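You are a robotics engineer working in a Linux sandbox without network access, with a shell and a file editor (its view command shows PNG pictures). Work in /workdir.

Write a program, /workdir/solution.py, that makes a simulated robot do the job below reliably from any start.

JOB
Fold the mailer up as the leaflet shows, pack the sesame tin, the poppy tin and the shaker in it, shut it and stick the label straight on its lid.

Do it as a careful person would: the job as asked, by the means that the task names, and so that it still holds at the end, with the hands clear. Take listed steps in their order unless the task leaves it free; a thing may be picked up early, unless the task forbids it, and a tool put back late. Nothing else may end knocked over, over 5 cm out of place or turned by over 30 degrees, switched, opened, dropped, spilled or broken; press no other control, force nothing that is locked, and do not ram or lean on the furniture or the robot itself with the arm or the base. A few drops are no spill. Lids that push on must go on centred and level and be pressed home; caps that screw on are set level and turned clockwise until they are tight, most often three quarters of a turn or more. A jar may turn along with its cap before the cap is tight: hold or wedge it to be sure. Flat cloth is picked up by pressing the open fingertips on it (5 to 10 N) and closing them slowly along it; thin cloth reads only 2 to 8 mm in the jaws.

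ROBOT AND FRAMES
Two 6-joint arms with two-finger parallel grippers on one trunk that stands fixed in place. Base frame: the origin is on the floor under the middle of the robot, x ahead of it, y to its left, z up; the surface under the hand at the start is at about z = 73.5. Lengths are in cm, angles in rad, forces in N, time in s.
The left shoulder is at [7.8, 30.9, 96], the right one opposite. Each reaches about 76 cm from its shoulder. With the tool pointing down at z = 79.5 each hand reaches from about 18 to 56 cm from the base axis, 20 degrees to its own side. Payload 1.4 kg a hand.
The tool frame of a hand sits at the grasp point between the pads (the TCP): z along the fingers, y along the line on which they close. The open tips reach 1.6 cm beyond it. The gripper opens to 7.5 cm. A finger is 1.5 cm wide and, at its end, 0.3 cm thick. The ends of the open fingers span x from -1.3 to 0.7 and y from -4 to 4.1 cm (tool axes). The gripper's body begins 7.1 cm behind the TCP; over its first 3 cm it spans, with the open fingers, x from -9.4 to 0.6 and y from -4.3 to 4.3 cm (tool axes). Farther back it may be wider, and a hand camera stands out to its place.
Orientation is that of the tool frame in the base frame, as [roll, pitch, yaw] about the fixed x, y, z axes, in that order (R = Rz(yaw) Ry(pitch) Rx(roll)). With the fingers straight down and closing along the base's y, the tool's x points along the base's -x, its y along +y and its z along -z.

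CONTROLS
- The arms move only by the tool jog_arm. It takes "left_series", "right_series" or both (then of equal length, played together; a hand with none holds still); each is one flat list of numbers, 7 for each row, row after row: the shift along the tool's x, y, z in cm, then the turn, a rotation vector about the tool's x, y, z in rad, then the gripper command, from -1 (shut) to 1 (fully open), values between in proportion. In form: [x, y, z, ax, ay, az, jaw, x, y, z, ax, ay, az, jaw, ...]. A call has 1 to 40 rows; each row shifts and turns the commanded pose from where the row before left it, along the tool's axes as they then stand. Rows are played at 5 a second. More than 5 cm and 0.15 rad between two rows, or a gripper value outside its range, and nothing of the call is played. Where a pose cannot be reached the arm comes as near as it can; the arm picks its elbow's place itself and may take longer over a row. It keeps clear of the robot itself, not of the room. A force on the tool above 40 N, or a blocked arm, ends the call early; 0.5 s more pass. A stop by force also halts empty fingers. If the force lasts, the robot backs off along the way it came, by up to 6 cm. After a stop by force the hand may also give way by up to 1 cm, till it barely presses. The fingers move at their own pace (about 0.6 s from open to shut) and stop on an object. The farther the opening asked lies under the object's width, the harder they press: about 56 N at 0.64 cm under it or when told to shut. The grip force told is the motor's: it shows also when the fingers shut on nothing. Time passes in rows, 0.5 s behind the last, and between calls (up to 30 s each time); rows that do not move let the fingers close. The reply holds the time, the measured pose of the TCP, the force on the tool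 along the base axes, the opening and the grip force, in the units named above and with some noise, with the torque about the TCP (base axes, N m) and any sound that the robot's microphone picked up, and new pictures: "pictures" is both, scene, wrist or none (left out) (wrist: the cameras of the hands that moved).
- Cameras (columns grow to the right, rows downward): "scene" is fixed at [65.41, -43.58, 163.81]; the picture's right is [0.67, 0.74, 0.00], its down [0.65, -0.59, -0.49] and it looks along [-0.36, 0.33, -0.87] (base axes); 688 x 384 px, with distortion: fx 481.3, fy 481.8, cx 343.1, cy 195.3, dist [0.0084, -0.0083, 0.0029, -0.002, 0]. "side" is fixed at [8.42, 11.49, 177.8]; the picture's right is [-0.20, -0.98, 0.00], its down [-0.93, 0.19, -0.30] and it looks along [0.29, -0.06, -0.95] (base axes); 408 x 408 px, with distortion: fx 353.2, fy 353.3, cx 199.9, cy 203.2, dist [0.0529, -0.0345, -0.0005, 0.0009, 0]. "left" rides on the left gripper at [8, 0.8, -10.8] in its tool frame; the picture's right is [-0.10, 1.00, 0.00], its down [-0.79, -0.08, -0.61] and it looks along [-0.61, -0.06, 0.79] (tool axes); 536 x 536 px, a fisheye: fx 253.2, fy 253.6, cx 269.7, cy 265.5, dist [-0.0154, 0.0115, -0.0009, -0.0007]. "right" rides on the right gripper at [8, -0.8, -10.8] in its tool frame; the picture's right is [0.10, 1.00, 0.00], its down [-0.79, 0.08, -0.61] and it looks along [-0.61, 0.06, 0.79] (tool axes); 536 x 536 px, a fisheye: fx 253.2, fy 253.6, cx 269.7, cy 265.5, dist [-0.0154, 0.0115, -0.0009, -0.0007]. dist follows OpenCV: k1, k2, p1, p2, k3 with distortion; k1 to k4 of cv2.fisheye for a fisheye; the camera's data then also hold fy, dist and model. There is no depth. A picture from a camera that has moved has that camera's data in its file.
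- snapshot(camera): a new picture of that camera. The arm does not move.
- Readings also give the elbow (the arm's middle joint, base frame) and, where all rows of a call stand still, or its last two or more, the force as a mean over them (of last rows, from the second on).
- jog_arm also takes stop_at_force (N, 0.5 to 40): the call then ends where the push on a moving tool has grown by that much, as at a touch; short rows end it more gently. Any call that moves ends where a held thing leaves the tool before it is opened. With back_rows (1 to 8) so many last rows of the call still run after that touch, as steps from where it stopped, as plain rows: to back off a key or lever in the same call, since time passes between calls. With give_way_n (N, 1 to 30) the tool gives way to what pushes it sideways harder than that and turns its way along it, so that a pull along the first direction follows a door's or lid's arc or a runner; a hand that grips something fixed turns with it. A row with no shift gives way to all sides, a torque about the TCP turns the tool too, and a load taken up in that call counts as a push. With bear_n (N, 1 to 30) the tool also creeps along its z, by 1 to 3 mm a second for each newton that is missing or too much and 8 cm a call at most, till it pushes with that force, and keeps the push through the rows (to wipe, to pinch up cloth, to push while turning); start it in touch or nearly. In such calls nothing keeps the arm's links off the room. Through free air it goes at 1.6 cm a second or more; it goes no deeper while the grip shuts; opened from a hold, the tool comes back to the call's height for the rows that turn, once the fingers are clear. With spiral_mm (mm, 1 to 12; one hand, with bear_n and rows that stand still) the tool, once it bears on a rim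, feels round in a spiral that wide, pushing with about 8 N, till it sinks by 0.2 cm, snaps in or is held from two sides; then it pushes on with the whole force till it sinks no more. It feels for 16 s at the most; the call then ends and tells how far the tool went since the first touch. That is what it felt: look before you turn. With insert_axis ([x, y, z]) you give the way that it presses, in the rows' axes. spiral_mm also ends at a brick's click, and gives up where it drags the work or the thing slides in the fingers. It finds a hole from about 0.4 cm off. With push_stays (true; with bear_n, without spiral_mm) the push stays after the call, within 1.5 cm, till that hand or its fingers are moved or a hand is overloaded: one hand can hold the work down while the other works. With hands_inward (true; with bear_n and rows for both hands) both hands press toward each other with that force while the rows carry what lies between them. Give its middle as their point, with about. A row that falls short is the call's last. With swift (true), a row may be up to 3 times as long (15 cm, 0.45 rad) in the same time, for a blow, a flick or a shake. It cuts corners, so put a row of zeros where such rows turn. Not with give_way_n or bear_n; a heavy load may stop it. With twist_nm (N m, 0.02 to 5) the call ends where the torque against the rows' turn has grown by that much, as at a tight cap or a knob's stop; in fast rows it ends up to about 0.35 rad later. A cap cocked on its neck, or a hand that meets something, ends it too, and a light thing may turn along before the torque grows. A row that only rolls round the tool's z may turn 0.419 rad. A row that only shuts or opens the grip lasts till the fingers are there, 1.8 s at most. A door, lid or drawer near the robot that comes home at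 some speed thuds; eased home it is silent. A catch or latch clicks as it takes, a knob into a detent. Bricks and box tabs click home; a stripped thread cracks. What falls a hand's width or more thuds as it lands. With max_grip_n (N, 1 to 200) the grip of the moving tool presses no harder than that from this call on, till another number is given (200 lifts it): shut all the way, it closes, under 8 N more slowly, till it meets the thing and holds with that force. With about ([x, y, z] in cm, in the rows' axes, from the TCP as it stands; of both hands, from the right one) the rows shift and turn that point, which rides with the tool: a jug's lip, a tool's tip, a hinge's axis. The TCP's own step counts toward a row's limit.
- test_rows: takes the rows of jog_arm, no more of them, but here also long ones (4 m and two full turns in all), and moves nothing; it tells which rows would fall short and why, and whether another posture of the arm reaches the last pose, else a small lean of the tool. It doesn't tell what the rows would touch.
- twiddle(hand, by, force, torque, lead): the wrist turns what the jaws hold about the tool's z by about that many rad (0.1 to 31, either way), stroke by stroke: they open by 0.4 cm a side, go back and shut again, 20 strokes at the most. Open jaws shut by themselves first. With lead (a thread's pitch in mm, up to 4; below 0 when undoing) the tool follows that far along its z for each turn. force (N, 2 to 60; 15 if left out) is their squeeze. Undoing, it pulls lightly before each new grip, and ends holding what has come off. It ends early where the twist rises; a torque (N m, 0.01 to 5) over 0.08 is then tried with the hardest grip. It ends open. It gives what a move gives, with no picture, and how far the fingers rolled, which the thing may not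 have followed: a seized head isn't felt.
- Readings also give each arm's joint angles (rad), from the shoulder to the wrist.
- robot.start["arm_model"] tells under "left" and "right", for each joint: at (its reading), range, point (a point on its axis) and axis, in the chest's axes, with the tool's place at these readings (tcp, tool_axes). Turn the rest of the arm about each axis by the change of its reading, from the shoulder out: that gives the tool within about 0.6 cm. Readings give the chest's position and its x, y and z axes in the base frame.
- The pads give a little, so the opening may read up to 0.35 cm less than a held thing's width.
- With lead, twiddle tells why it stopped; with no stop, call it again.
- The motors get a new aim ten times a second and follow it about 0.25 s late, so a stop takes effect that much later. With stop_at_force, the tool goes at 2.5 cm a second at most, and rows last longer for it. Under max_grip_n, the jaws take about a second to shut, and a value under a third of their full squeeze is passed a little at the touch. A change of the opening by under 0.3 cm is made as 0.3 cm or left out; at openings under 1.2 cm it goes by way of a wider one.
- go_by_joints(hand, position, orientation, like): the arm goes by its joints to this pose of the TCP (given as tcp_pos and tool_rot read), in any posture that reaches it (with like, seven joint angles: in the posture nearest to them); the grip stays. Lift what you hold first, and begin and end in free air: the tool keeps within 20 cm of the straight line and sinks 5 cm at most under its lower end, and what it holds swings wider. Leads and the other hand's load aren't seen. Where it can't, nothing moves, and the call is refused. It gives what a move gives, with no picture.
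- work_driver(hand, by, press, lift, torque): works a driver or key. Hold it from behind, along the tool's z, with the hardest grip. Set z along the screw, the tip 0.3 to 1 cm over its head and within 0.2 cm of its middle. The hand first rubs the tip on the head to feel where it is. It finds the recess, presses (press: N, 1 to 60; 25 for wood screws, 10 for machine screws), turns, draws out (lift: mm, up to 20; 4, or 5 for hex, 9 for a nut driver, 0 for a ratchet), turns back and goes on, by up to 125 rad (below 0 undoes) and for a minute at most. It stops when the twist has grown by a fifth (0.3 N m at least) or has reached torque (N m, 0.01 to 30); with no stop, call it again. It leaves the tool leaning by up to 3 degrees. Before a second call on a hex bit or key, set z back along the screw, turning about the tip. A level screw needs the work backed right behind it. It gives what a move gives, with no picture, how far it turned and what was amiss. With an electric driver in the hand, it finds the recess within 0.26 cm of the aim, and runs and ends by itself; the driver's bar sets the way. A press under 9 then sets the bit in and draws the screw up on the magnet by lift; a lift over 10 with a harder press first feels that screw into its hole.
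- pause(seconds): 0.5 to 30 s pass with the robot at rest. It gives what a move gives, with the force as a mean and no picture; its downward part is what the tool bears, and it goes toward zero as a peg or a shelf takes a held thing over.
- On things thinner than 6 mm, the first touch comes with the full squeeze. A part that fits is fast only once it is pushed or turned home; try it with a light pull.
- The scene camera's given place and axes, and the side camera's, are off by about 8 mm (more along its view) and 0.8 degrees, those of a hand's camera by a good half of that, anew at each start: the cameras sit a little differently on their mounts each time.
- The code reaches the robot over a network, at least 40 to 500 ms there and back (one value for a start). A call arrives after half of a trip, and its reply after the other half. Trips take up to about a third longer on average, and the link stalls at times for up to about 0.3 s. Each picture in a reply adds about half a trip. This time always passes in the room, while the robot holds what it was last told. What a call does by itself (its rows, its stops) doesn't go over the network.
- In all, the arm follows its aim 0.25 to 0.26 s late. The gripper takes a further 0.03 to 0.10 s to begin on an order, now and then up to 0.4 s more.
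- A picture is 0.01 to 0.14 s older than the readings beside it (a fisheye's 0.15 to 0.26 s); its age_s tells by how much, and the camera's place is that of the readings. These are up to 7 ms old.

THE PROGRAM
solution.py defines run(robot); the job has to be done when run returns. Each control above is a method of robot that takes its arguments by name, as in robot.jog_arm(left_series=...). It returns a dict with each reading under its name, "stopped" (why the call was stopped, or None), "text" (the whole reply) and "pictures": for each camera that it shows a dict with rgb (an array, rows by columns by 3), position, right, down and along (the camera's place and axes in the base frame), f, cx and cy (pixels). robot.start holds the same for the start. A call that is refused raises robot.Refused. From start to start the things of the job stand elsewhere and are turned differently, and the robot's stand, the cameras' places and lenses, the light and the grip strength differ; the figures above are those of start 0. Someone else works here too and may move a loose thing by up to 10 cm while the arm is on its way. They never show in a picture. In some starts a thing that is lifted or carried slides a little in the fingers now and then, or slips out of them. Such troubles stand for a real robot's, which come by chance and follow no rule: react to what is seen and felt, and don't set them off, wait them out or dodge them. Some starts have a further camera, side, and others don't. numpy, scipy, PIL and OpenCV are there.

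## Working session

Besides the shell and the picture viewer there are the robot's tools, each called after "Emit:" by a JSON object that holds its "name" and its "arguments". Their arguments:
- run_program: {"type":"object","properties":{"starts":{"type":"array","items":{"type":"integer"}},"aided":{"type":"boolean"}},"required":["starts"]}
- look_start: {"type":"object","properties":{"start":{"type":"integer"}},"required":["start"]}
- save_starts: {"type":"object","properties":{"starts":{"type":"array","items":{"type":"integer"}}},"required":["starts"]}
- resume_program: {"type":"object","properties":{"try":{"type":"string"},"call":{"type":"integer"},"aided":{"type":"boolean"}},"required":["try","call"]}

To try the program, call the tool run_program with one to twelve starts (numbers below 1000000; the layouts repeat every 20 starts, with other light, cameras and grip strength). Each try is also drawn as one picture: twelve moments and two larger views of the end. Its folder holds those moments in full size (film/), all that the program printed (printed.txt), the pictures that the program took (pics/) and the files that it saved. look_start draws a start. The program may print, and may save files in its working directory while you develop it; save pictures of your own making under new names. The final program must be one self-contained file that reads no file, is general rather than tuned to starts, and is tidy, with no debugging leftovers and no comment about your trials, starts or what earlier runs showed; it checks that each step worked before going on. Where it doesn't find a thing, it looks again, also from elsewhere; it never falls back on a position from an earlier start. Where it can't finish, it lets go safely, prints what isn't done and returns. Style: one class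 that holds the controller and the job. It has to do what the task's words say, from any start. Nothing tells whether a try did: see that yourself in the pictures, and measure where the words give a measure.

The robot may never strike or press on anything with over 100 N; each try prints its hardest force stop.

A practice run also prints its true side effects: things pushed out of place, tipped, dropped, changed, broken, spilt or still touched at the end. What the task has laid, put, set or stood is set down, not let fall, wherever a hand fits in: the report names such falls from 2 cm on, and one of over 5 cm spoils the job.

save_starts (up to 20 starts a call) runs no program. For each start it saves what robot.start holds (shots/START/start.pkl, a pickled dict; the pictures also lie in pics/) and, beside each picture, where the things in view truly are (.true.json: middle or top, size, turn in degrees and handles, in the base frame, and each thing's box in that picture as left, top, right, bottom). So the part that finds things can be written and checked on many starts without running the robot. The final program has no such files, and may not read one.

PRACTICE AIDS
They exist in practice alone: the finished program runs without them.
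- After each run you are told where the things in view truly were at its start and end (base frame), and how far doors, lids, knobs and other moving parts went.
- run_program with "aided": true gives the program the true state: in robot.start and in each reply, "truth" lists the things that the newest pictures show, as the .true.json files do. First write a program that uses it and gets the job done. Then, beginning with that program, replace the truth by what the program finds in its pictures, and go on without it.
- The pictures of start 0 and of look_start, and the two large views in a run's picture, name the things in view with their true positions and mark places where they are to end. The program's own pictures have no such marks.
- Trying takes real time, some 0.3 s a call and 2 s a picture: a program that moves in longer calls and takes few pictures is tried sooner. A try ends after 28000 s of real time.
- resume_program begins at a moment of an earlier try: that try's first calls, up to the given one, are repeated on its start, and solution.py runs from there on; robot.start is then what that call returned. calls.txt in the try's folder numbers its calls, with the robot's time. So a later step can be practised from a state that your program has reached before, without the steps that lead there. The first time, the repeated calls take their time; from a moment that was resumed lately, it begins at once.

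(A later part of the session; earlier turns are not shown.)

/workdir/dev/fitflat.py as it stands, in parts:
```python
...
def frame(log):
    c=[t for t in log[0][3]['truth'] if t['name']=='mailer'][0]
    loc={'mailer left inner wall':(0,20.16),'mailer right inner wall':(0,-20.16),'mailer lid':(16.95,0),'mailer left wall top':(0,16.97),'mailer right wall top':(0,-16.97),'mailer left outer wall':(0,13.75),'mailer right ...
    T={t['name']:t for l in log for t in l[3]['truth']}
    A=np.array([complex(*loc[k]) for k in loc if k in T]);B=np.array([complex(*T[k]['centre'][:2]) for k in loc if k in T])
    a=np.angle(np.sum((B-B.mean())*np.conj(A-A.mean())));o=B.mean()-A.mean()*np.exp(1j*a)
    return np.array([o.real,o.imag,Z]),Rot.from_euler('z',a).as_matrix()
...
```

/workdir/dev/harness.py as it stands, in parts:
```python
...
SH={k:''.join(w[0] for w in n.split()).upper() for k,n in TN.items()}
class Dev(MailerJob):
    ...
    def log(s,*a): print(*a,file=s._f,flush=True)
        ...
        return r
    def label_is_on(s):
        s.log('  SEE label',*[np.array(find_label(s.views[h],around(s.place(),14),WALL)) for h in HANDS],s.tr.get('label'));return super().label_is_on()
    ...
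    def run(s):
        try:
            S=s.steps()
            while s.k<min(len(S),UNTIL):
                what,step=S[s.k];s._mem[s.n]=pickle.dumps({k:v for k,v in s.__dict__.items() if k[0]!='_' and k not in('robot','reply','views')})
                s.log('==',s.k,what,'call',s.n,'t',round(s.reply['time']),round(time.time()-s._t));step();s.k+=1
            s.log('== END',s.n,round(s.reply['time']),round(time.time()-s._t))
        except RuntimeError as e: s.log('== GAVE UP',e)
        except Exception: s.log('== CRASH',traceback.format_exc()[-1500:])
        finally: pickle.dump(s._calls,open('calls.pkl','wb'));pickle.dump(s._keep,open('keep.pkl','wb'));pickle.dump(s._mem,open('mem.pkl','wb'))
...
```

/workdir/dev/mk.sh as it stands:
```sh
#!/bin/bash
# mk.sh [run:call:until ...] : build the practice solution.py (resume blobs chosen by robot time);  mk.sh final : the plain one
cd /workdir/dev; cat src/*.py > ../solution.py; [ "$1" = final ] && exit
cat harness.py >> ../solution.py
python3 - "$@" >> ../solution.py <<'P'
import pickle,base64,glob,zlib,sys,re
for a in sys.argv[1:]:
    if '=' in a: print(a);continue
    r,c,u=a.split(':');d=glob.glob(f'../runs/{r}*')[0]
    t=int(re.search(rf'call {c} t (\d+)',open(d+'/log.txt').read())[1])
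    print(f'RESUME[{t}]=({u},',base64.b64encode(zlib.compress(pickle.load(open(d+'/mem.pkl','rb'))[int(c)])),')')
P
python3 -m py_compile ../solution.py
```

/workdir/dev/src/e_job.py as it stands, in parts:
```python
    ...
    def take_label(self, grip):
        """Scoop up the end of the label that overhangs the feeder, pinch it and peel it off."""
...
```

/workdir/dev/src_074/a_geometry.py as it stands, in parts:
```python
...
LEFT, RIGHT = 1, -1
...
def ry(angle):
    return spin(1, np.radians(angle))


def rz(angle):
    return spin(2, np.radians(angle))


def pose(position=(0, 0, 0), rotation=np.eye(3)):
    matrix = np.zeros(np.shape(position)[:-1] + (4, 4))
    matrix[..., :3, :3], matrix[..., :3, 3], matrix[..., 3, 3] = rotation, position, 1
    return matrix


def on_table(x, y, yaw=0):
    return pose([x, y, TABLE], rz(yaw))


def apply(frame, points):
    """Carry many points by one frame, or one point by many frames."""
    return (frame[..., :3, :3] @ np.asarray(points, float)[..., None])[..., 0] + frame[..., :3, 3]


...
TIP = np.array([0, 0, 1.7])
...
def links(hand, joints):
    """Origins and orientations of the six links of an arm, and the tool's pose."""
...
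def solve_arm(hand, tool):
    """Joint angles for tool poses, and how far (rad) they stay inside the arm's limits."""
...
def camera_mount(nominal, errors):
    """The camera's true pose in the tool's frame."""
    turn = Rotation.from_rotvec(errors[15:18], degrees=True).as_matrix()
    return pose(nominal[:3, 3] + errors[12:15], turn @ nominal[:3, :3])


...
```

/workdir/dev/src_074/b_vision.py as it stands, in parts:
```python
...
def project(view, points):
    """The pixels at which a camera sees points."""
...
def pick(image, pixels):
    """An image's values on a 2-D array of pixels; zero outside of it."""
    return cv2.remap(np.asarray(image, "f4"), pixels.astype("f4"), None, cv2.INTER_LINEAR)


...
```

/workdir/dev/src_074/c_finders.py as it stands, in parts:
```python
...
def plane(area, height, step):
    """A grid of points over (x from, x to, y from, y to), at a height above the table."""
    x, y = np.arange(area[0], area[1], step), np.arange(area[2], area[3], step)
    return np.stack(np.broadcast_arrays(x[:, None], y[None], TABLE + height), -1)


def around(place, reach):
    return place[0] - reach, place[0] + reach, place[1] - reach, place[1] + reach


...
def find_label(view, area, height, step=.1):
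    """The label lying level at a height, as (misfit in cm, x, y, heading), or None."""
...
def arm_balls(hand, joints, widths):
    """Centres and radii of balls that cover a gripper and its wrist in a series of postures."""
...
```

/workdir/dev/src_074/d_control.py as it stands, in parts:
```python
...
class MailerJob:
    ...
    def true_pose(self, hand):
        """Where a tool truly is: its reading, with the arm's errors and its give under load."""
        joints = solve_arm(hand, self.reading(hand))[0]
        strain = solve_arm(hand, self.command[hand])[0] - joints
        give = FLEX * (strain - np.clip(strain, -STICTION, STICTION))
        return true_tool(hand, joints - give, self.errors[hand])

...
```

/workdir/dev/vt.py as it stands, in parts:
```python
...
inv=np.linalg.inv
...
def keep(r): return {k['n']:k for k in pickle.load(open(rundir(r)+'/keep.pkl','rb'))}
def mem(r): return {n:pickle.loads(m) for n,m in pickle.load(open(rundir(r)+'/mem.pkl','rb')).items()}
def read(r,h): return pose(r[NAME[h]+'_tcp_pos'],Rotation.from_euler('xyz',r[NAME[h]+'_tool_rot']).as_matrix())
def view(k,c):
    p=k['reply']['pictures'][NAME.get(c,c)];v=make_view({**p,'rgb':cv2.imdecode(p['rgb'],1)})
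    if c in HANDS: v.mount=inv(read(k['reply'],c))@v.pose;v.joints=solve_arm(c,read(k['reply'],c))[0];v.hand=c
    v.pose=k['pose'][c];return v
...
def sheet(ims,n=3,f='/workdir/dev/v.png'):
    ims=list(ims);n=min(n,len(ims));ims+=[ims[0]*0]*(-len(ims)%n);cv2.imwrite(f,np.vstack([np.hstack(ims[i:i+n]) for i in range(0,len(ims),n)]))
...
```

View /workdir/dev/v.png

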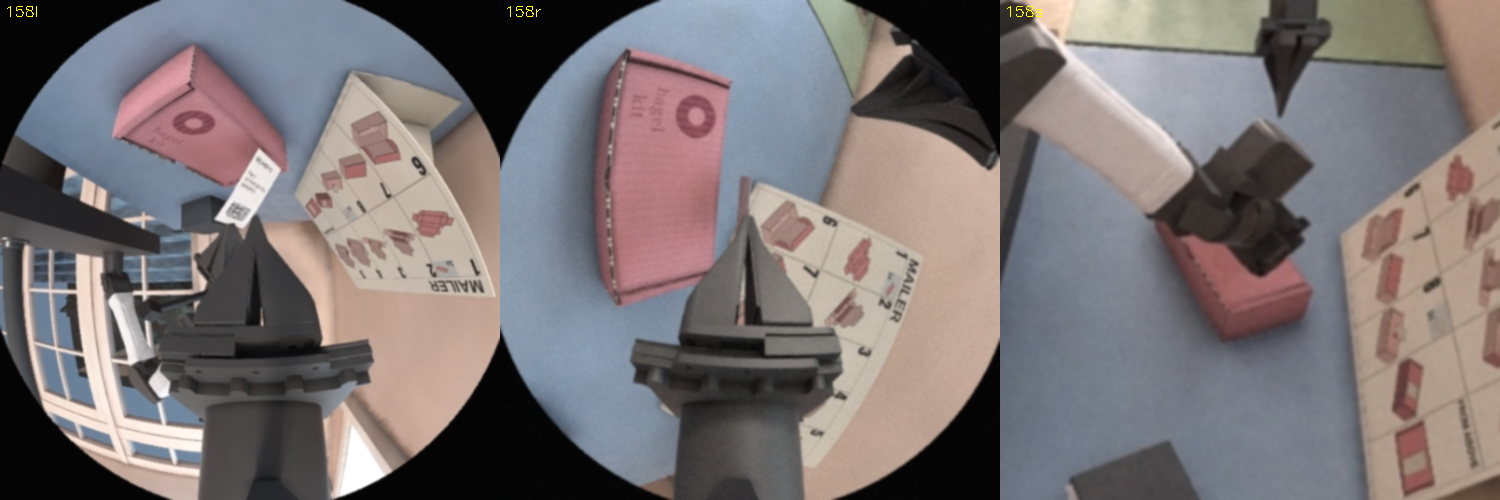

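```bash
cd /workdir/dev; ./sh.py 073:135 15-15 | sed 's/ [ps][a-z]*=([^)]*)//g' | cut -c1-200; cat > t45.py <<'E'
from vt import *
import copy
ims=[]
for d in sorted(glob.glob('../runs/07[234]_*')):
    K=pickle.load(open(d+'/keep.pkl','rb'))
    ks=[k for k in K if 'label' in k['tr'] and 40<k['tr']['label'][4]<60 and 'fit' in k]
    if not ks: continue
    k=ks[0];M=mem(d[8:]);m=M[max(M)];v=view(k,-1)
    tool=v.pose@inv(camera_mount(v.mount,m['errors'][-1]))
    F=pose(apply(tool,TIP),rz(k['shape']['yaw'])@ry(50.5))
    L=np.array(k['tr']['label']);p=apply(inv(F),L[:3])
    l=view(k,1);l.pose=on_table(0,0)@inv(F)@l.pose
    f=find_label(l,around((3,0),9),0)
    print(d[8:],p,round(L[3]-k['shape']['yaw'],1),None if f is None else (np.array(f)-[0,p[0],p[1],0]))
    g=plane(around((3,0),9),0,.1);ims.append(pick(l.rgb,project(l,g)).clip(0,255).astype('u1')[...,::-1])
sheet(ims,8)
E
python3 t45.py
```

```text
#### 073_start135
== 15 stick the label on call 147 t 715 1604 | P[44 6 30] | P[44 6 30] | P[44 6 30] | P[44 6 30] | P[44 6 30] | P[44 6 30] | P[44 6 30]
148 act re[.5 -.3 .3]w6.2 M=(44.2,5.5,27,0)
149 act re[.4 -.1 .5] | S596 1.0 [.3 .1 0] | P[44.5 5.6 27]
150 search | SEE label [59.3 -25.9 7.1] (59.0, -25.9, 81.0, 7.0, 0)
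151 take_label re[.2 -.2 .5]w0.0 label=(61,-25.7,84.9,7,49)
152 take_label TF=88 label=(60.8,-25.6,87.8,7,50) | SEE label [46.2 -53.8 85.4] (60.8, -25.6, 87.8, 7.0, 50)
FAIL stick the label on the label stayed on its feeder
153 let_go label=(52.9,-28.5,90,41,131)
154 act label=(39.8,-18.1,83.8,89,93) | S566 1.0 [.2 .1 .1] | SEE label None None (39.8, -18.1, 83.8, 89.0, 93) | P[44.4 5.6 27.1] | P[44.4 5.6 27.1] | P[44.4 5.6 27.1] | P[44.4 5.6 27.1] | P[44.4 5.6
FAIL stick the label on a move was refused: row 20 steps farther than a row can; nothing moved
155 let_go label=(38.7,-18.2,87.3,89,90)
156 act label=(40.3,-18,83.6,88,91) | S575 1.0 [.2 .1 .1] | SEE label None None (40.3, -18.0, 83.6, 88.0, 91) | P[44.4 5.6 27.1] | P[44.4 5.6 27.1] | P[44.4 5.6 27.1] | P[44.4 5.6 27.1] | P[44.4 5.6 2
FAIL stick the label on a move was refused: row 20 steps farther than a row can; nothing moved
157 let_go label=(38.6,-17.9,87.3,89,90)
158 act label=(40.2,-17.8,83.5,89,90) | S585 1.0 [.2 .1 .1] | SEE label None None (40.2, -17.8, 83.5, 89.0, 90) | P[44.4 5.6 27.1] | P[44.4 5.6 27.1] | P[44.4 5.6 27.1] | P[44.4 5.6 27.1] | P[44.4 5.6
FAIL stick the label on a move was refused: row 20 steps farther than a row can; nothing moved
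159 let_go label=(38.6,-17.9,87.1,89,90)
160 act label=(40.5,-17.8,83.6,88,91) | S595 1.0 [.2 0 .1] | SEE label None None (40.5, -17.8, 83.6, 88.0, 91) | P[44.4 5.5 27.1] | P[44.4 5.5 27.1] | P[44.4 5.5 27.1] | P[44.4 5.5 27.1] | P[44.4 5.5 
FAIL stick the label on a move was refused: row 20 steps farther than a row can; nothing moved
161 let_go label=(38.8,-18.1,87.2,91,90)
162 act label=(40.3,-17.8,83.5,89,91) | S536 1.0 [.2 .1 .1] | SEE label None None (40.3, -17.8, 83.5, 89.0, 91)
== GAVE UP could not stick the label on
072_start84 [ 3.19 -0.48 -0.13] -0.3 None
072_start86 [ 3.29 -0.2  -0.13] -0.2 None
072_start87 [ 3.13  0.14 -0.43] -0.1 None
072_start88 [ 2.88  0.25 -0.13] 0.4 None
072_start89 [ 3.32 -0.12 -0.14] -0.0 None
072_start90 [ 2.93 -0.18 -0.08] -0.1 [ 0.19  0.25 -0.24 -2.15]
072_start92 [ 3.24 -0.06 -0.18] -0.3 None
072_start94 [ 2.83 -0.07  0.01] 0.1 None
073_start120 [ 3.33 -0.07 -0.21] 0.0 [ 0.23  0.12 -0.28 -1.37]
073_start121 [ 2.97  0.47 -0.21] 0.1 None
073_start122 [ 2.83  0.23 -0.31] -0.1 [ 0.18  0.18 -0.25 -1.47]
073_start123 [ 3.44  0.24 -0.29] 0.4 None
073_start125 [ 3.03  0.52 -0.36] 0.0 None
073_start131 [ 2.49  0.14 -0.33] 0.2 None
073_start133 [ 2.8   0.52 -0.19] 0.7 None
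073_start136 [ 2.67  0.41 -0.37] 0.3 None
073_start137 [ 3.24  0.37 -0.24] -0.4 None
073_start138 [ 2.47  0.34 -0.35] -0.1 None
073_start139 [ 2.72  0.71 -0.13] 0.3 None
074_start141 [ 3.38  0.04 -0.11] -0.2 None
074_start144 [ 3.67  0.11 -0.1 ] -0.4 None
074_start146 [ 4.52 -0.02  0.08] -0.3 [ 0.18  0.03 -1.   -3.49]
074_start147 [ 3.38  0.39 -0.42] 0.8 None
074_start148 [ 2.53  0.25 -0.32] -0.2 None
074_start149 [ 2.75 -0.5  -0.25] -0.0 None
074_start150 [ 3.83  0.54 -0.18] -0.0 [ 0.15  0.19 -0.24 -1.93]
074_start151 [ 2.7   0.47 -0.18] 0.2 None
074_start152 [ 2.44  0.55 -0.41] 0.0 None
074_start154 [ 3.48 -0.04  0.03] 0.7 None
074_start155 [ 3.    0.42 -0.4 ] 1.0 None
```

View /workdir/dev/v.png

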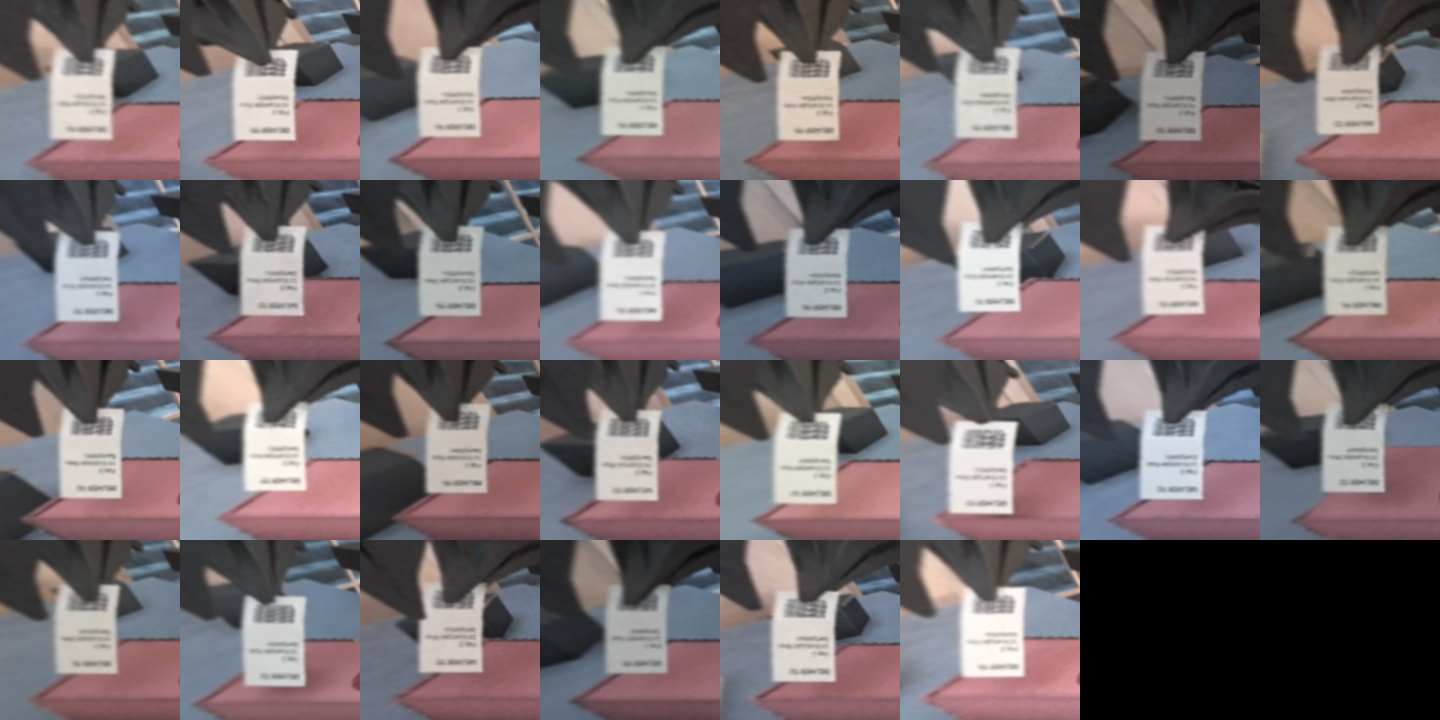

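```bash
cd /workdir/dev; python3 - <<'E'
s=open('harness.py').read()
s=s.replace("    def label_is_on(s):","""    def take_label(s,grip):
        super().take_label(grip)
        if s.rehearsal is None and 'label' in s.tr:
            s.log('  REACH',apply(np.linalg.inv(pose(apply(s.true_pose(RIGHT),TIP),s.frame[:3,:3]@ry(s.tr['label'][4]))),s.tr['label'][:3]),s.tr['label'][3:],grip[:,2]*10)
            if UNTIL==15.5: raise SystemExit
    def label_is_on(s):""")
s=s.replace("        except RuntimeError as e: s.log('== GAVE UP',e)","        except (RuntimeError,SystemExit) as e: s.log('== GAVE UP',e)")
open('harness.py','w').write(s)
E
./mk.sh 074_start146:152:15.5
```

```text
(no output)
```

Emit:
{"name": "resume_program", "arguments": {"try": "074_start146", "call": 152, "aided": true}}

```text
start 146: the program ran to its end; ended at 722 s after 5 calls; force stops 0; side effects: gift label is still touched; picture: runs/078_start146/film.png
truly, at the start (base frame, cm): mailer middle [22.5, 0.3, 73.6], turned -87.0 degrees; sesame tin middle [51.1, 24.9, 74.7], turned 3.0 degrees; mailer inside top [22.9, 0.3, 73.8], turned -87.0 degrees; poppy tin middle [40.0, 24.0, 74.7], turned 164.0 degrees; shaker middle [36.6, 38.8, 75.2], turned 117.0 degrees; label middle [32.5, -34.8, 81.0], turned -61.0 degrees; mailer back wall middle [31.0, 0.7, 73.6], turned to -0.0 degrees (shut 90.0, open 0.0); mailer right back ear middle [31.6, -12.2, 73.6], turned to 0.0 degrees (shut 90.0, open 0.0); mailer right outer wall middle [23.2, -13.4, 73.6], turned to 0.0 degrees (shut 90.0, open 0.0); mailer right wall top middle [23.4, -16.7, 73.6], turned to 0.0 degrees (shut 90.0, open 0.0); mailer lid middle [39.4, 1.2, 73.6], turned to -0.0 degrees (shut 90.0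, open 0.0); mailer front wall middle [14.0, -0.2, 73.6], turned to -0.0 degrees (shut 90.0, open 0.0); mailer right lid wing middle [40.1, -10.6, 73.6], turned to 0.0 degrees (shut 90.0, open 0.0); mailer right front ear middle [14.8, -13.1, 73.6], turned to -0.0 degrees (shut 90.0, open 0.0); mailer right inner wall middle [23.5, -19.8, 73.6], turned to 0.0 degrees (shut 90.0, open 0.0); mailer left back ear middle [30.2, 13.7, 73.6], turned to 0.0 degrees (shut 90.0, open 0.0)
truly, at the end (base frame, cm): mailer middle [44.4, 5.4, 73.6], turned -63.0 degrees; label middle [33.6, -34.4, 88.0], turned -62.0 degrees; label feeder middle [35.8, -33.0, 77.2], turned -61.0 degrees; mailer left wall top middle [39.6, 14.8, 79.5], turned to 80.7 degrees (shut 90.0, open 0.0); mailer left outer wall middle [39.5, 15.1, 76.6], turned to 89.6 degrees (shut 90.0, open 0.0); mailer left inner wall middle [39.8, 14.4, 76.7], turned to 98.5 degrees (shut 90.0, open 0.0); mailer left lid wing middle [40.3, 13.6, 77.2], turned to 103.2 degrees (shut 90.0, open 0.0); mailer lid middle [44.5, 5.4, 79.2], turned to 91.4 degrees (shut 90.0, open 0.0); mailer back wall middle [49.4, 8.0, 76.6], turned to 91.0 degrees (shut 90.0, open 0.0); mailer tuck flap middle [39.6, 3.0, 76.4], turned to 88.1 degrees (shut 90.0, open 0.0); mailer front wall middle [39.4, 2.8, 76.5], turned to 89.3 degrees (shut 90.0, open 0.0); mailer right wall top middle [49.2, -3.9, 79.5], turned to 82.7 degrees (shut 90.0, open 0.0); mailer right inner wall middle [49.0, -3.6, 76.7], turned to 96.5 degrees (shut 90.0, open 0.0); mailer right outer wall middle [49.4, -4.2, 76.6], turned to 89.6 degrees (shut 90.0, open 0.0); leaflet middle [70.0, -7.6, 86.8], turned -91.0 degrees
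truly, parts that move: mailer back wall turns from 90 (shut) to 0 (open) degrees: -0 at the start, -0 to 91 on the way, 91 at the end; mailer right back ear turns from 90 (shut) to 0 (open) degrees: 0 at the start, 0 to 0 on the way, 0 at the end; mailer right outer wall turns from 90 (shut) to 0 (open) degrees: 0 at the start, 0 to 89.6 on the way, 89.6 at the end; mailer right wall top turns from 90 (shut) to 0 (open) degrees: 0 at the start, 0 to 82.7 on the way, 82.7 at the end; mailer lid turns from 90 (shut) to 0 (open) degrees: -0 at the start, -0 to 91.4 on the way, 91.4 at the end; mailer front wall turns from 90 (shut) to 0 (open) degrees: -0 at the start, -0 to 89.3 on the way, 89.3 at the end; mailer right lid wing turns from 90 (shut) to 0 (open) degrees: 0 at the start, 0 to 100.3 on the way, 100.3 at the end; mailer right front ear turns from 90 (shut) to 0 (open) degrees: -0 at the start, -0 to 89.8 on the way, 89.8 at the end
```

```bash
cd /workdir/dev; tail -n 6 ../runs/078*/log.txt | cut -c1-220
```

```text
155 search l [36.8 49.8  6.4] e [ 0.2  0.1 -0.1] w 7.0 r [-7.  -0.2  5.9] e [-0.  -0.2 -0.1] w 4.0
  SEE label [ 32.8 -34.6  28.9] (32.5, -34.8, 81.0, 29.0, 0)
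156 take_label l [36.7 49.2  6.4] e [ 0.3  0.1 -0.1] w 7.0 r [-0.4 -0.1  5.9] e [ 0.1 -0.1 -0.1] w 0.0 label=(33.6,-34.5,84.9,28,50)
157 take_label l [36.7 49.2  6.4] e [ 0.3  0.1 -0.1] w 7.0 r [-0.5 -0.1  9. ] e [ 0.  -0.1  0. ] w 0.0 label=(33.6,-34.4,88,28,50)
  REACH [ 2.4 -0.1 -0.3] (28.0, 50) [ 6.6  3.4 -6.6]
== GAVE UP 
```

```bash
cd /workdir/dev; grep -H "FAIL" ../runs/0{68,69,70,71,72,73,74}_*/log.txt | sed 's/..\/runs\///; s/\/log.txt//; s/ (the readings.*//' | cut -c1-150 | uniq -c | head -70; sed -n '/^def make_view/,/^def /p' src/b_vision.py
```

```text
      1 068_start35:  FAIL set the poppy tin aside the poppy tin has moved
      4 068_start43:  FAIL shut the lid the finger slid off the tuck flap
      1 068_start63:  FAIL set the shaker aside the shaker has moved
      1 068_start63:  FAIL crease the front wall the front wall wasn't pressed down
      1 068_start63:  FAIL crease the front wall the front wall was missed
      1 068_start63:  FAIL roll the right side wall stopped in row 2 (right hand): the force on the tool passed its limit at 40 N
      1 068_start63:  FAIL roll the right side wall the tabs didn't click
      1 068_start63:  FAIL roll the right side wall stopped in row 32 (right hand): the force on the tool passed its limit at 40 N
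      2 068_start63:  FAIL roll the right side wall the tabs didn't click
      1 068_start70:  FAIL shut the lid stopped in row 11 (right hand): the force on the tool passed its limit at 40 N
      4 068_start70:  FAIL stick the label on the label isn't on its feeder
      1 068_start71:  FAIL crease the front wall the front wall wasn't pressed down
      1 068_start73:  FAIL pack the poppy tin the poppy tin has moved
      1 068_start79:  FAIL pack the poppy tin the poppy tin has moved
      1 070_start43:  FAIL shut the lid a move was refused: row 1 steps farther than a row can; nothing moved
      1 072_start82:  FAIL raise the walls the back ear slipped
      3 072_start82:  FAIL stand back a pose was out of reach
      1 072_start83:  FAIL roll the left side wall the tabs didn't click
      2 072_start83:  FAIL roll the left side wall the mailer doesn't lie as it should
      2 072_start83:  FAIL roll the left side wall the tabs didn't click
      1 072_start84:  FAIL set the poppy tin aside the poppy tin has moved
      1 072_start86:  FAIL crease the lid the tuck flap didn't fold
      1 072_start86:  FAIL shut the lid stopped in row 10 (right hand): the force on the tool passed its limit at 40 N
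      1 072_start88:  FAIL set the shaker aside the shaker has moved
      1 072_start89:  FAIL pack the poppy tin the poppy tin has moved
      1 072_start89:  FAIL crease the lid stopped in row 2 (right hand): the arm was blocked; the commanded pose is now the measured one
      1 072_start90:  FAIL stand back stopped in row 10 (left hand): the force on the tool passed its limit at 40 N
      1 072_start91:  FAIL crease the lid the tuck flap didn't fold
      1 072_start92:  FAIL pack the shaker the shaker has moved
      5 072_start97:  FAIL shut the lid the finger slid off the tuck flap
      1 073_start120:  FAIL crease the lid stopped in row 3 (right hand): the arm was blocked; the commanded pose is now the measured one
      4 073_start121:  FAIL raise the walls the back ear slipped
      1 073_start123:  FAIL crease the lid the tuck flap didn't give
      3 073_start131:  FAIL crease the lid the tuck flap didn't give
      1 073_start135:  FAIL stick the label on the label stayed on its feeder
      4 073_start135:  FAIL stick the label on a move was refused: row 20 steps farther than a row can; nothing moved
      1 074_start141:  FAIL shut the lid stopped in row 14 (right hand): the force on the tool passed its limit at 40 N
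      5 074_start143:  FAIL roll the left side wall the side wall didn't roll over
      1 074_start146:  FAIL pack the sesame tin the sesame tin has moved
      1 074_start150:  FAIL shut the lid stopped in row 14 (right hand): the force on the tool passed its limit at 40 N
      1 074_start151:  FAIL set the shaker aside the shaker has moved
      1 074_start151:  FAIL raise the walls a pose was out of reach
      1 074_start151:  FAIL raise the walls the mailer doesn't lie as it should
      1 074_start151:  FAIL raise the walls a pose was out of reach
      1 074_start151:  FAIL raise the walls the mailer doesn't lie as it should
      1 074_start152:  FAIL crease the lid a wing didn't fold
      1 074_start155:  FAIL set the shaker aside the shaker has moved
def make_view(picture):
    """A picture with its camera and its colours, measured against the blue of the table."""
    axes = Rotation.from_matrix(np.c_[picture["right"], picture["down"], picture["along"]])
    view = SimpleNamespace(
        pose=pose(picture["position"], axes.as_matrix()), dist=np.array(picture["dist"]),
        focal=np.array([picture["f"], picture["fy"]]), fisheye=picture["model"] == "fisheye",
        centre=np.array([picture["cx"], picture["cy"]]),
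        rgb=cv2.GaussianBlur(np.asarray(picture["rgb"], "f4"), (0, 0), .8) + 4)
    red, green, blue = np.moveaxis(np.log(view.rgb), 2, 0)
    magenta, warmth, value = red + blue - 2 * green, red - blue, view.rgb.max(2)
    # The table is the bluest large area, whatever the camera's colour cast.
    plain = (abs(magenta) < .16) & (value > 45) & (value < 245)
    table = plain & (warmth < np.percentile(warmth[plain], 4) + .13)
    usual = [np.median(channel[table]) for channel in (magenta, warmth, value)]
    view.magenta, view.warmth, view.light = magenta - usual[0], warmth - usual[1], value / usual[2]
    off_blue = view.warmth - 1.4 * view.magenta
    grey = (off_blue > .15) & (view.magenta < .25) & ((off_blue < .42) | (view.light < .5))
    hidden = cv2.morphologyEx((grey | (view.light < .25)).astype("u1"), cv2.MORPH_OPEN, disc(2))
    # 1 on card, -1 on what lies behind it, 0 where the robot may be in the way.
    view.card = np.clip((view.magenta - .19) / .12, -1, 1) * (1 - cv2.dilate(hidden, disc(1)))
    view.coarse = cv2.blur(view.card, (3, 3))[1::3, 1::3].copy()
    return view


def disc(radius):
```

```bash
cd /workdir/dev; cat > t46.py <<'E'
from vt import *
for d in sorted(glob.glob('../runs/07[34]_*')):
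    M=mem(d[8:]);o=[]
    for n,m in M.items():
        if m['k'] in (9,10):
            s=1 if m['k']==9 else -1
            o+=[[(round(m['shape'][p,s]),m['tr'].get(SH[p,s])) for p in('back ear','front ear')]]
    print(d[8:],*o)
E
python3 t46.py; ./sh.py 074:141,150 14-14 | sed 's/ [ps][a-z]*=([^)]*)//g' | cut -c1-250;  ./sh.py 074:151 4-4 | sed 's/ [ps][a-z]*=([^)]*)//g' | cut -c1-250 | head -20
```

```text
073_start120 [(89, 90), (98, 102)] [(91, 91), (98, 100)]
073_start121 [(89, 90), (98, 102)] [(92, 91), (98, 99)]
073_start122 [(84, 82), (98, 102)] [(92, 90), (98, 100)]
073_start123 [(89, 89), (98, 102)] [(90, 91), (98, 101)]
073_start125 [(91, 90), (98, 102)] [(93, 92), (98, 100)]
073_start131 [(90, 90), (98, 102)] [(92, 91), (98, 100)]
073_start133 [(92, 90), (98, 102)] [(92, 91), (98, 97)]
073_start135 [(94, 90), (98, 102)] [(92, 87), (98, 101)]
073_start136 [(91, 90), (98, 102)] [(92, 91), (98, 101)]
073_start137 [(89, 89), (98, 102)] [(92, 91), (98, 100)]
073_start138 [(91, 90), (98, 102)] [(92, 91), (98, 100)]
073_start139 [(91, 89), (98, 102)] [(91, 91), (98, 100)]
074_start141 [(90, 90), (98, 102)] [(93, 91), (98, 100)]
074_start143 [(83, 73), (98, 102)]
074_start144 [(92, 89), (98, 102)] [(93, 91), (98, 100)]
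074_start146 [(91, 90), (98, 102)] [(93, 91), (98, 100)]
074_start147 [(90, 90), (98, 102)] [(91, 92), (98, 100)]
074_start148 [(91, 90), (98, 102)] [(93, 91), (98, 100)]
074_start149 [(91, 90), (98, 102)] [(92, 91), (98, 100)]
074_start150 [(87, 83), (98, 102)] [(92, 91), (98, 100)]
074_start151 [(91, 90), (98, 102)] [(93, 91), (98, 100)]
074_start152 [(91, 90), (98, 102)] [(93, 91), (98, 100)]
074_start154 [(92, 89), (98, 102)] [(92, 91), (98, 100)]
074_start155 [(92, 90), (98, 102)] [(92, 91), (98, 100)]
#### 074_start141
== 14 shut the lid call 141 t 705 1461 | P[42.5 4.9 2.8]
142 confirm L=35 | S354 .95 [.1 -.1 -.1]
143 tuck_flap L=46 M=(42.7,5,4,0) TF=80
144 tuck_flap TF=94
145 tuck_flap re[.5 -.2 -.2]w4.0 TF=110
146 tuck_flap re[-.2 -.4 -.6]w3.8 L=50 TF=116
147 tuck_flap re[.9 -.1 1.5]w3.9 L=66 M=(43.4,5.3,3,0)
148 shut le[.8 .2 .1]w0.0 re[1.6 .3 1.1]w5.5 TF=104
149 act !! stopped in row 14 (right hand): the force on the tool passed its limit at 40 N (the readings are from after th [-.1, .8, -.5] [.6, .1, -.7] le[-1.2 -14 -7.5]w0.0 re[4.2 20 -11.3] L=91 LLW=100 M=(43,4.7,4,0) TF=88 poppyt
FAIL shut the lid stopped in row 14 (right hand): the force on the tool passed its limit at 40 N (the readings are from after the stop); the commanded pose is now the measured one
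150 let_go re[-.9 -.3 -.3] M=(42.6,4.7,4,0)
151 act re[-.7 -.2 -.5] | S435 .97 [0 -.1 0] L=82~1/91? TF=88~1/88?
#### 074_start150
== 14 shut the lid call 139 t 665 1434 | P[40 6.1 -.9]
140 confirm L=34 | S446 .99 [0 -.2 0]
141 tuck_flap re[.6 -.1 0]w4.3 L=47 M=(40.5,6.2,-1,0) TF=75
142 tuck_flap re[.6 -.2 -.2]w4.3 TF=89
143 tuck_flap re[.7 -.3 0]w4.3 TF=105
144 tuck_flap re[0 -.4 -.5]w3.8 L=51 M=(40.5,6,0,0) TF=116
145 tuck_flap re[.6 -.4 .9]w3.9 L=71
146 shut re[1.3 -.2 .6]w5.5 L=69 TF=103
147 act !! stopped in row 14 (right hand): the force on the tool passed its limit at 40 N (the readings are from after th [1.1, -.6, -.9] [.1, -.6, -1.0] le[-1.6 -14.1 -7.3]w0.0 re[3.7 19.4 -11.4] L=91 M=(40.2,5.7,0,0) RLW=96 TF=8
FAIL shut the lid stopped in row 14 (right hand): the force on the tool passed its limit at 40 N (the readings are from after the stop); the commanded pose is now the measured one
148 let_go re[-.8 -.5 -.2] M=(39.6,5.7,0,0)
149 act re[-.6 -.3 -.3] | S480 .97 [.1 0 -.3] L=85~1/91 TF=86~1/88?
#### 074_start151
== 4 raise the walls call 44 t 173 398 | P[32.5 10 -3]
45 confirm | S476 .98 [0 -.1 .5]
46 act M=(32.2,10.2,-1,0) | S549 .99 [.1 0 0] | P[32.3 10.2 -1]
47 confirm | S488 .97 [.1 0 0]
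48 raise_walls lw0.2
49 gauge le[.6 -.2 1.2]w0.2 BW=72 M=(35,10,-2,0) | S296 .8 [.2 -.1 .4] BW=73~0/72
50 gauge lw0.2 BW=34 L=10 M=(33.5,10.2,-2,44) | S322 .82 [-1.5 0 .6] tilt=46~0/?
51 bend_front_wall !! right hand SHORT: row 25 (row 25: the arm would meet the other arm; short by .6 cm and .0 rad) re[-.5 .1 -1.2]w6.2 BW=50 M=(34.7,10.2,-2,59)
52 regain_command !! stopped in row 2 (left hand): the force on the tool changed by as much as was asked; the commanded pose now li [-.4, -.7, .2] le[.6 0 .4]w0.2 L=8 M=(34.8,10.1,-2,58)
FAIL raise the walls a pose was out of reach
53 let_go M=(35.6,10.1,-3,34)
54 act | S479 .97 [-.8 -.1 .5] BW=-0~1/49? FW=-1~1/1? tilt=34~0/? L=0~2/8? | PLACE [33 9 -3] 2.6 [1.1 .9 1.9 2 3.1 1.4 9 9 9 9]
55 confirm le[-.6 0 -.1]w0.0 M=(34.8,10.1,-3,15) | S127 .29 [-2 -.1 .5]
FAIL raise the walls the mailer doesn't lie as it should
56 let_go M=(34.3,10.1,-3,0)
57 act | S490 .97 [.1 0 .6] BW=23~1/49? FW=-2~3/1? tilt=0~1/? L=4~2/8? | P[33 10 -4.5]
58 confirm | S390 .91 [0 -.1 .4]
59 act M=(33.4,10.1,-4,0) | S489 .98 [0 0 .6] | P[32.5 9.5 -3]
60 confirm | S406 .93 [-.1 -.2 .5]
```

```bash
cd /workdir/dev; sed -n '/^def links/,/^def solve_arm/p' src/a_geometry.py; cat > t47.py <<'E'
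from vt import *
import re
def parts(h,T,w):
    j=solve_arm(h,T)[0];c,r=arm_balls(h,j,np.array(w));at,_,_=links(h,j)
    n=['w5','w4','cam']+[f'{a}{s}' for s in '-+' for a in('tip','f1','f2','brace','root','b1','b8')]
    c=list(c);r=list(r)
    for t in np.linspace(0,1,8): c.append(at[2]*(1-t)+at[3]*t);r.append(4);n.append(f'fore{t:.1f}')
    return np.array(c),np.array(r),n
for d in sorted(glob.glob('../runs/07[34]_*')):
    C=pickle.load(open(d+'/calls.pkl','rb'))
    for n in [int(x) for x in re.findall(r'gauge[^\n]*\n[^\n]*\n(\d+) bend_front_wall',open(d+'/log.txt').read())]:
        L=C[n-2][1];R=C[n-1][-1];o=[]
        a,ra,na=parts(1,L[0],.2)
        for w,T in((R[4],R[1]),(6,R[1]@pose([0,-3+R[4]/2,0]))):
            b,rb,nb=parts(-1,T,w);D=np.linalg.norm(a[:,None]-b,axis=-1)-ra[:,None]-rb
            i,j=np.unravel_index(D.argmin(),D.shape);o+=[round(D.min(),1),na[i],nb[j]]
        k=[i for i,x in enumerate(na) if 'fore' in x];o+=['fore',round(D[k].min(),1)]
        print(d[8:],n,round(R[4],1),*o)
E
python3 t47.py
```

```text
def links(hand, joints):
    """Origins and orientations of the six links of an arm, and the tool's pose."""
    q = np.moveaxis(joints, -1, 0)
    turns = [spin(2, -hand * q[0])]
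    for axis, angle in ((1, q[1]), (1, q[2] - np.pi / 2), (1, q[3]),
                        (2, hand * (q[4] - np.pi / 2)), (0, -hand * q[5])):
        turns.append(turns[-1] @ spin(axis, angle))
    origins = [shoulder(hand) + turns[0] @ np.zeros(3)]
    for turn, link in zip(turns, (2 * X, UPPER_ARM, FOREARM, WRIST_LINK * X, np.zeros(3))):
        origins.append(origins[-1] + turn @ link)
    tool = turns[5] @ FLANGE
    return origins, turns, pose(origins[5] + tool @ WRIST_TO_TCP, tool)


def forward(hand, joints):
    return links(hand, joints)[2]


def solve_arm(hand, tool):
073_start120 49 0.2 5.1 cam brace- 3.7 fore0.6 brace- fore 3.7
073_start121 75 0.2 5.4 cam f2- 4.7 cam f2- fore 5.2
073_start122 51 0.3 5.4 cam brace- 4.4 fore0.6 brace- fore 4.4
073_start123 47 0.2 4.2 cam f1- 2.6 fore0.4 brace- fore 2.6
073_start125 46 0.2 5.5 cam brace- 3.7 fore0.6 brace- fore 3.7
073_start131 50 0.2 4.3 fore0.3 b8- 2.1 fore0.4 brace- fore 2.1
073_start133 46 0.2 4.4 cam f2- 2.1 fore0.6 brace- fore 2.1
073_start135 48 0.2 4.3 cam brace- 4.7 fore0.7 brace- fore 4.7
073_start136 46 0.2 5.5 fore0.4 b8- 3.6 fore0.6 brace- fore 3.6
073_start137 42 0.2 4.9 cam f2- 4.4 fore0.6 brace- fore 4.4
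073_start138 49 0.2 5.5 cam brace- 4.6 fore0.6 brace- fore 4.6
073_start139 51 0.2 5.4 cam brace- 4.9 fore0.7 brace- fore 4.9
074_start141 48 0.2 5.7 cam f2- 4.8 fore0.6 brace- fore 4.8
074_start143 47 0.2 4.4 cam f1- 2.8 cam f1- fore 2.9
074_start144 42 0.2 5.9 cam brace- 5.5 cam brace- fore 5.9
074_start146 46 0.2 4.2 cam f2- 3.0 fore0.6 brace- fore 3.0
074_start147 51 0.2 5.0 cam brace- 4.0 cam brace- fore 6.6
074_start148 48 0.2 3.6 fore0.4 b8- 1.9 fore0.6 brace- fore 1.9
074_start149 49 0.2 3.8 cam brace- 4.0 fore0.6 brace- fore 4.0
074_start150 49 0.2 4.2 cam brace- 3.2 fore0.6 brace- fore 3.2
074_start151 51 6.2 4.1 cam f2- 4.2 cam f2- fore 4.3
074_start151 66 6.0 4.4 fore0.1 b8- 4.4 fore0.1 b8- fore 4.4
074_start151 79 0.2 3.5 fore0.3 b8- 1.3 fore0.4 brace- fore 1.3
074_start152 49 0.2 4.6 fore0.4 b8- 3.5 fore0.6 brace- fore 3.5
074_start154 48 0.2 3.0 cam f1- 2.5 fore0.6 brace- fore 2.5
074_start155 53 0.2 4.5 cam brace- 5.0 fore0.7 brace- fore 5.0
```

```bash
cd /workdir/dev; cat >> t47.py <<'E'
print()
C=pickle.load(open('../runs/074_start151/calls.pkl','rb'))
for n in (51,66,79):
    L=C[n-2][1];R=C[n-1][-1]
    a,ra,na=parts(1,L[1],.2);b,rb,nb=parts(-1,R[1],R[4]);D=np.linalg.norm(a[:,None]-b,axis=-1)-ra[:,None]-rb
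    print(n,[(na[i],nb[j],round(D[i,j],1)) for i,j in zip(*np.unravel_index(np.argsort(D,axis=None)[:6],D.shape))])
    print('  L',*[links(1,solve_arm(1,L[1])[0])[0][i] for i in (2,3,4)],L[1][:3,3]);print('  R',*[links(-1,solve_arm(-1,R[1])[0])[0][i] for i in (2,3,4)],R[1][:3,3],b[nb.index('b8-')],b[nb.index('brace-')])
E
python3 t47.py | tail -n 9; grep -A3 '^6[456] ' ../runs/074_start151/log.txt | cut -c1-250
```

```text
51 [('cam', 'f2-', np.float64(3.8)), ('cam', 'brace-', np.float64(4.0)), ('fore0.3', 'b8-', np.float64(4.4)), ('fore0.1', 'b8-', np.float64(4.4)), ('cam', 'f1-', np.float64(4.7)), ('fore0.3', 'brace-', np.float64(4.8))]
  L [ 31.56  24.67 106.76] [54.85 19.81 98.4 ] [52.15 20.37 91.54] [41.77 20.6  77.82]
  R [ 14.79 -16.52 118.33] [ 27.92   3.63 110.75] [ 30.24   7.19 104.69] [31.39 14.03 88.95] [ 33.3   15.07 100.76] [34.64 17.98 97.15]
66 [('cam', 'brace-', np.float64(4.0)), ('cam', 'f2-', np.float64(4.4)), ('fore0.1', 'b8-', np.float64(4.6)), ('fore0.3', 'b8-', np.float64(4.8)), ('fore0.3', 'brace-', np.float64(5.2)), ('fore0.0', 'b8-', np.float64(5.5))]
  L [ 32.06  23.99 105.2 ] [55.64 18.55 98.1 ] [52.88 19.19 91.26] [42.36 19.66 77.66]
  R [ 14.62 -16.78 118.52] [ 27.5    2.98 109.59] [ 29.81   6.52 103.52] [31.12 13.18 87.71] [33.11 14.26 99.5 ] [34.43 17.1  95.86]
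79 [('fore0.3', 'b8-', np.float64(3.3)), ('fore0.3', 'brace-', np.float64(3.8)), ('fore0.1', 'b8-', np.float64(3.8)), ('fore0.1', 'brace-', np.float64(3.9)), ('fore0.4', 'b8-', np.float64(4.2)), ('fore0.1', 'brace+', np.float64(4.4))]
  L [ 32.15  23.7  104.77] [55.87 17.99 98.36] [53.21 18.63 91.49] [42.88 19.06 77.74]
  R [ 15.46 -17.28 118.47] [ 29.97   2.24 111.78] [ 32.55   5.71 105.78] [34.69 12.46 90.1 ] [ 36.08  13.46 101.98] [34.75 16.4  98.08]
64 gauge l [ 3.9 10.3  3.7] e [ 0.  -0.1  0.4] w 0.2 r [ -4.8 -24.3  14.9] e [-0.1 -0.2 -0.1] w 6.9 BW=84 M=(34.9,9.6,-5,0)
  SEE 286 0.81 [35.1  9.5 -4.7] err [ 0.2 -0.1  0.3] BW=81~0/84
65 gauge l [ 8.6 10.5  2.6] e [0.2 0.  0.1] w 0.2 r [ -2.1 -24.2  14.9] e [-0.1 -0.2 -0.1] w 6.9 BW=40 M=(34.2,9.5,-3,37)
  SEE 371 0.92 [33.2  9.5 -3.2] err [-1.  -0.  -0.2] tilt=38~0/?
66 bend_front_wall !! right hand SHORT: row 25 (row 25: the arm would meet the other arm; short by 1.2 cm and 0.0 rad) r [-1.4  2.4 11.7] e [-2.1 -0.1 -2.4] w 6.0 BW=57 M=(35.4,9.4,-3,54)
67 regain_command !! stopped in row 2 (left hand): the force on the tool changed by as much as was asked; the commanded pose now li [2.4, -0.8, -0.5] l [ 8.2 10.6  2.6] e [0.1 0.  0.2] w 0.2
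  FAIL raise the walls a pose was out of reach
68 let_go l [13.6 18.8 12.6] e [ 1.6  0.1 -0.9] w 2.2 r [ -0.7 -15.   16.2] e [-0.1 -0.2 -0.1] w 7.5 M=(34.9,9.1,-3,42)
```

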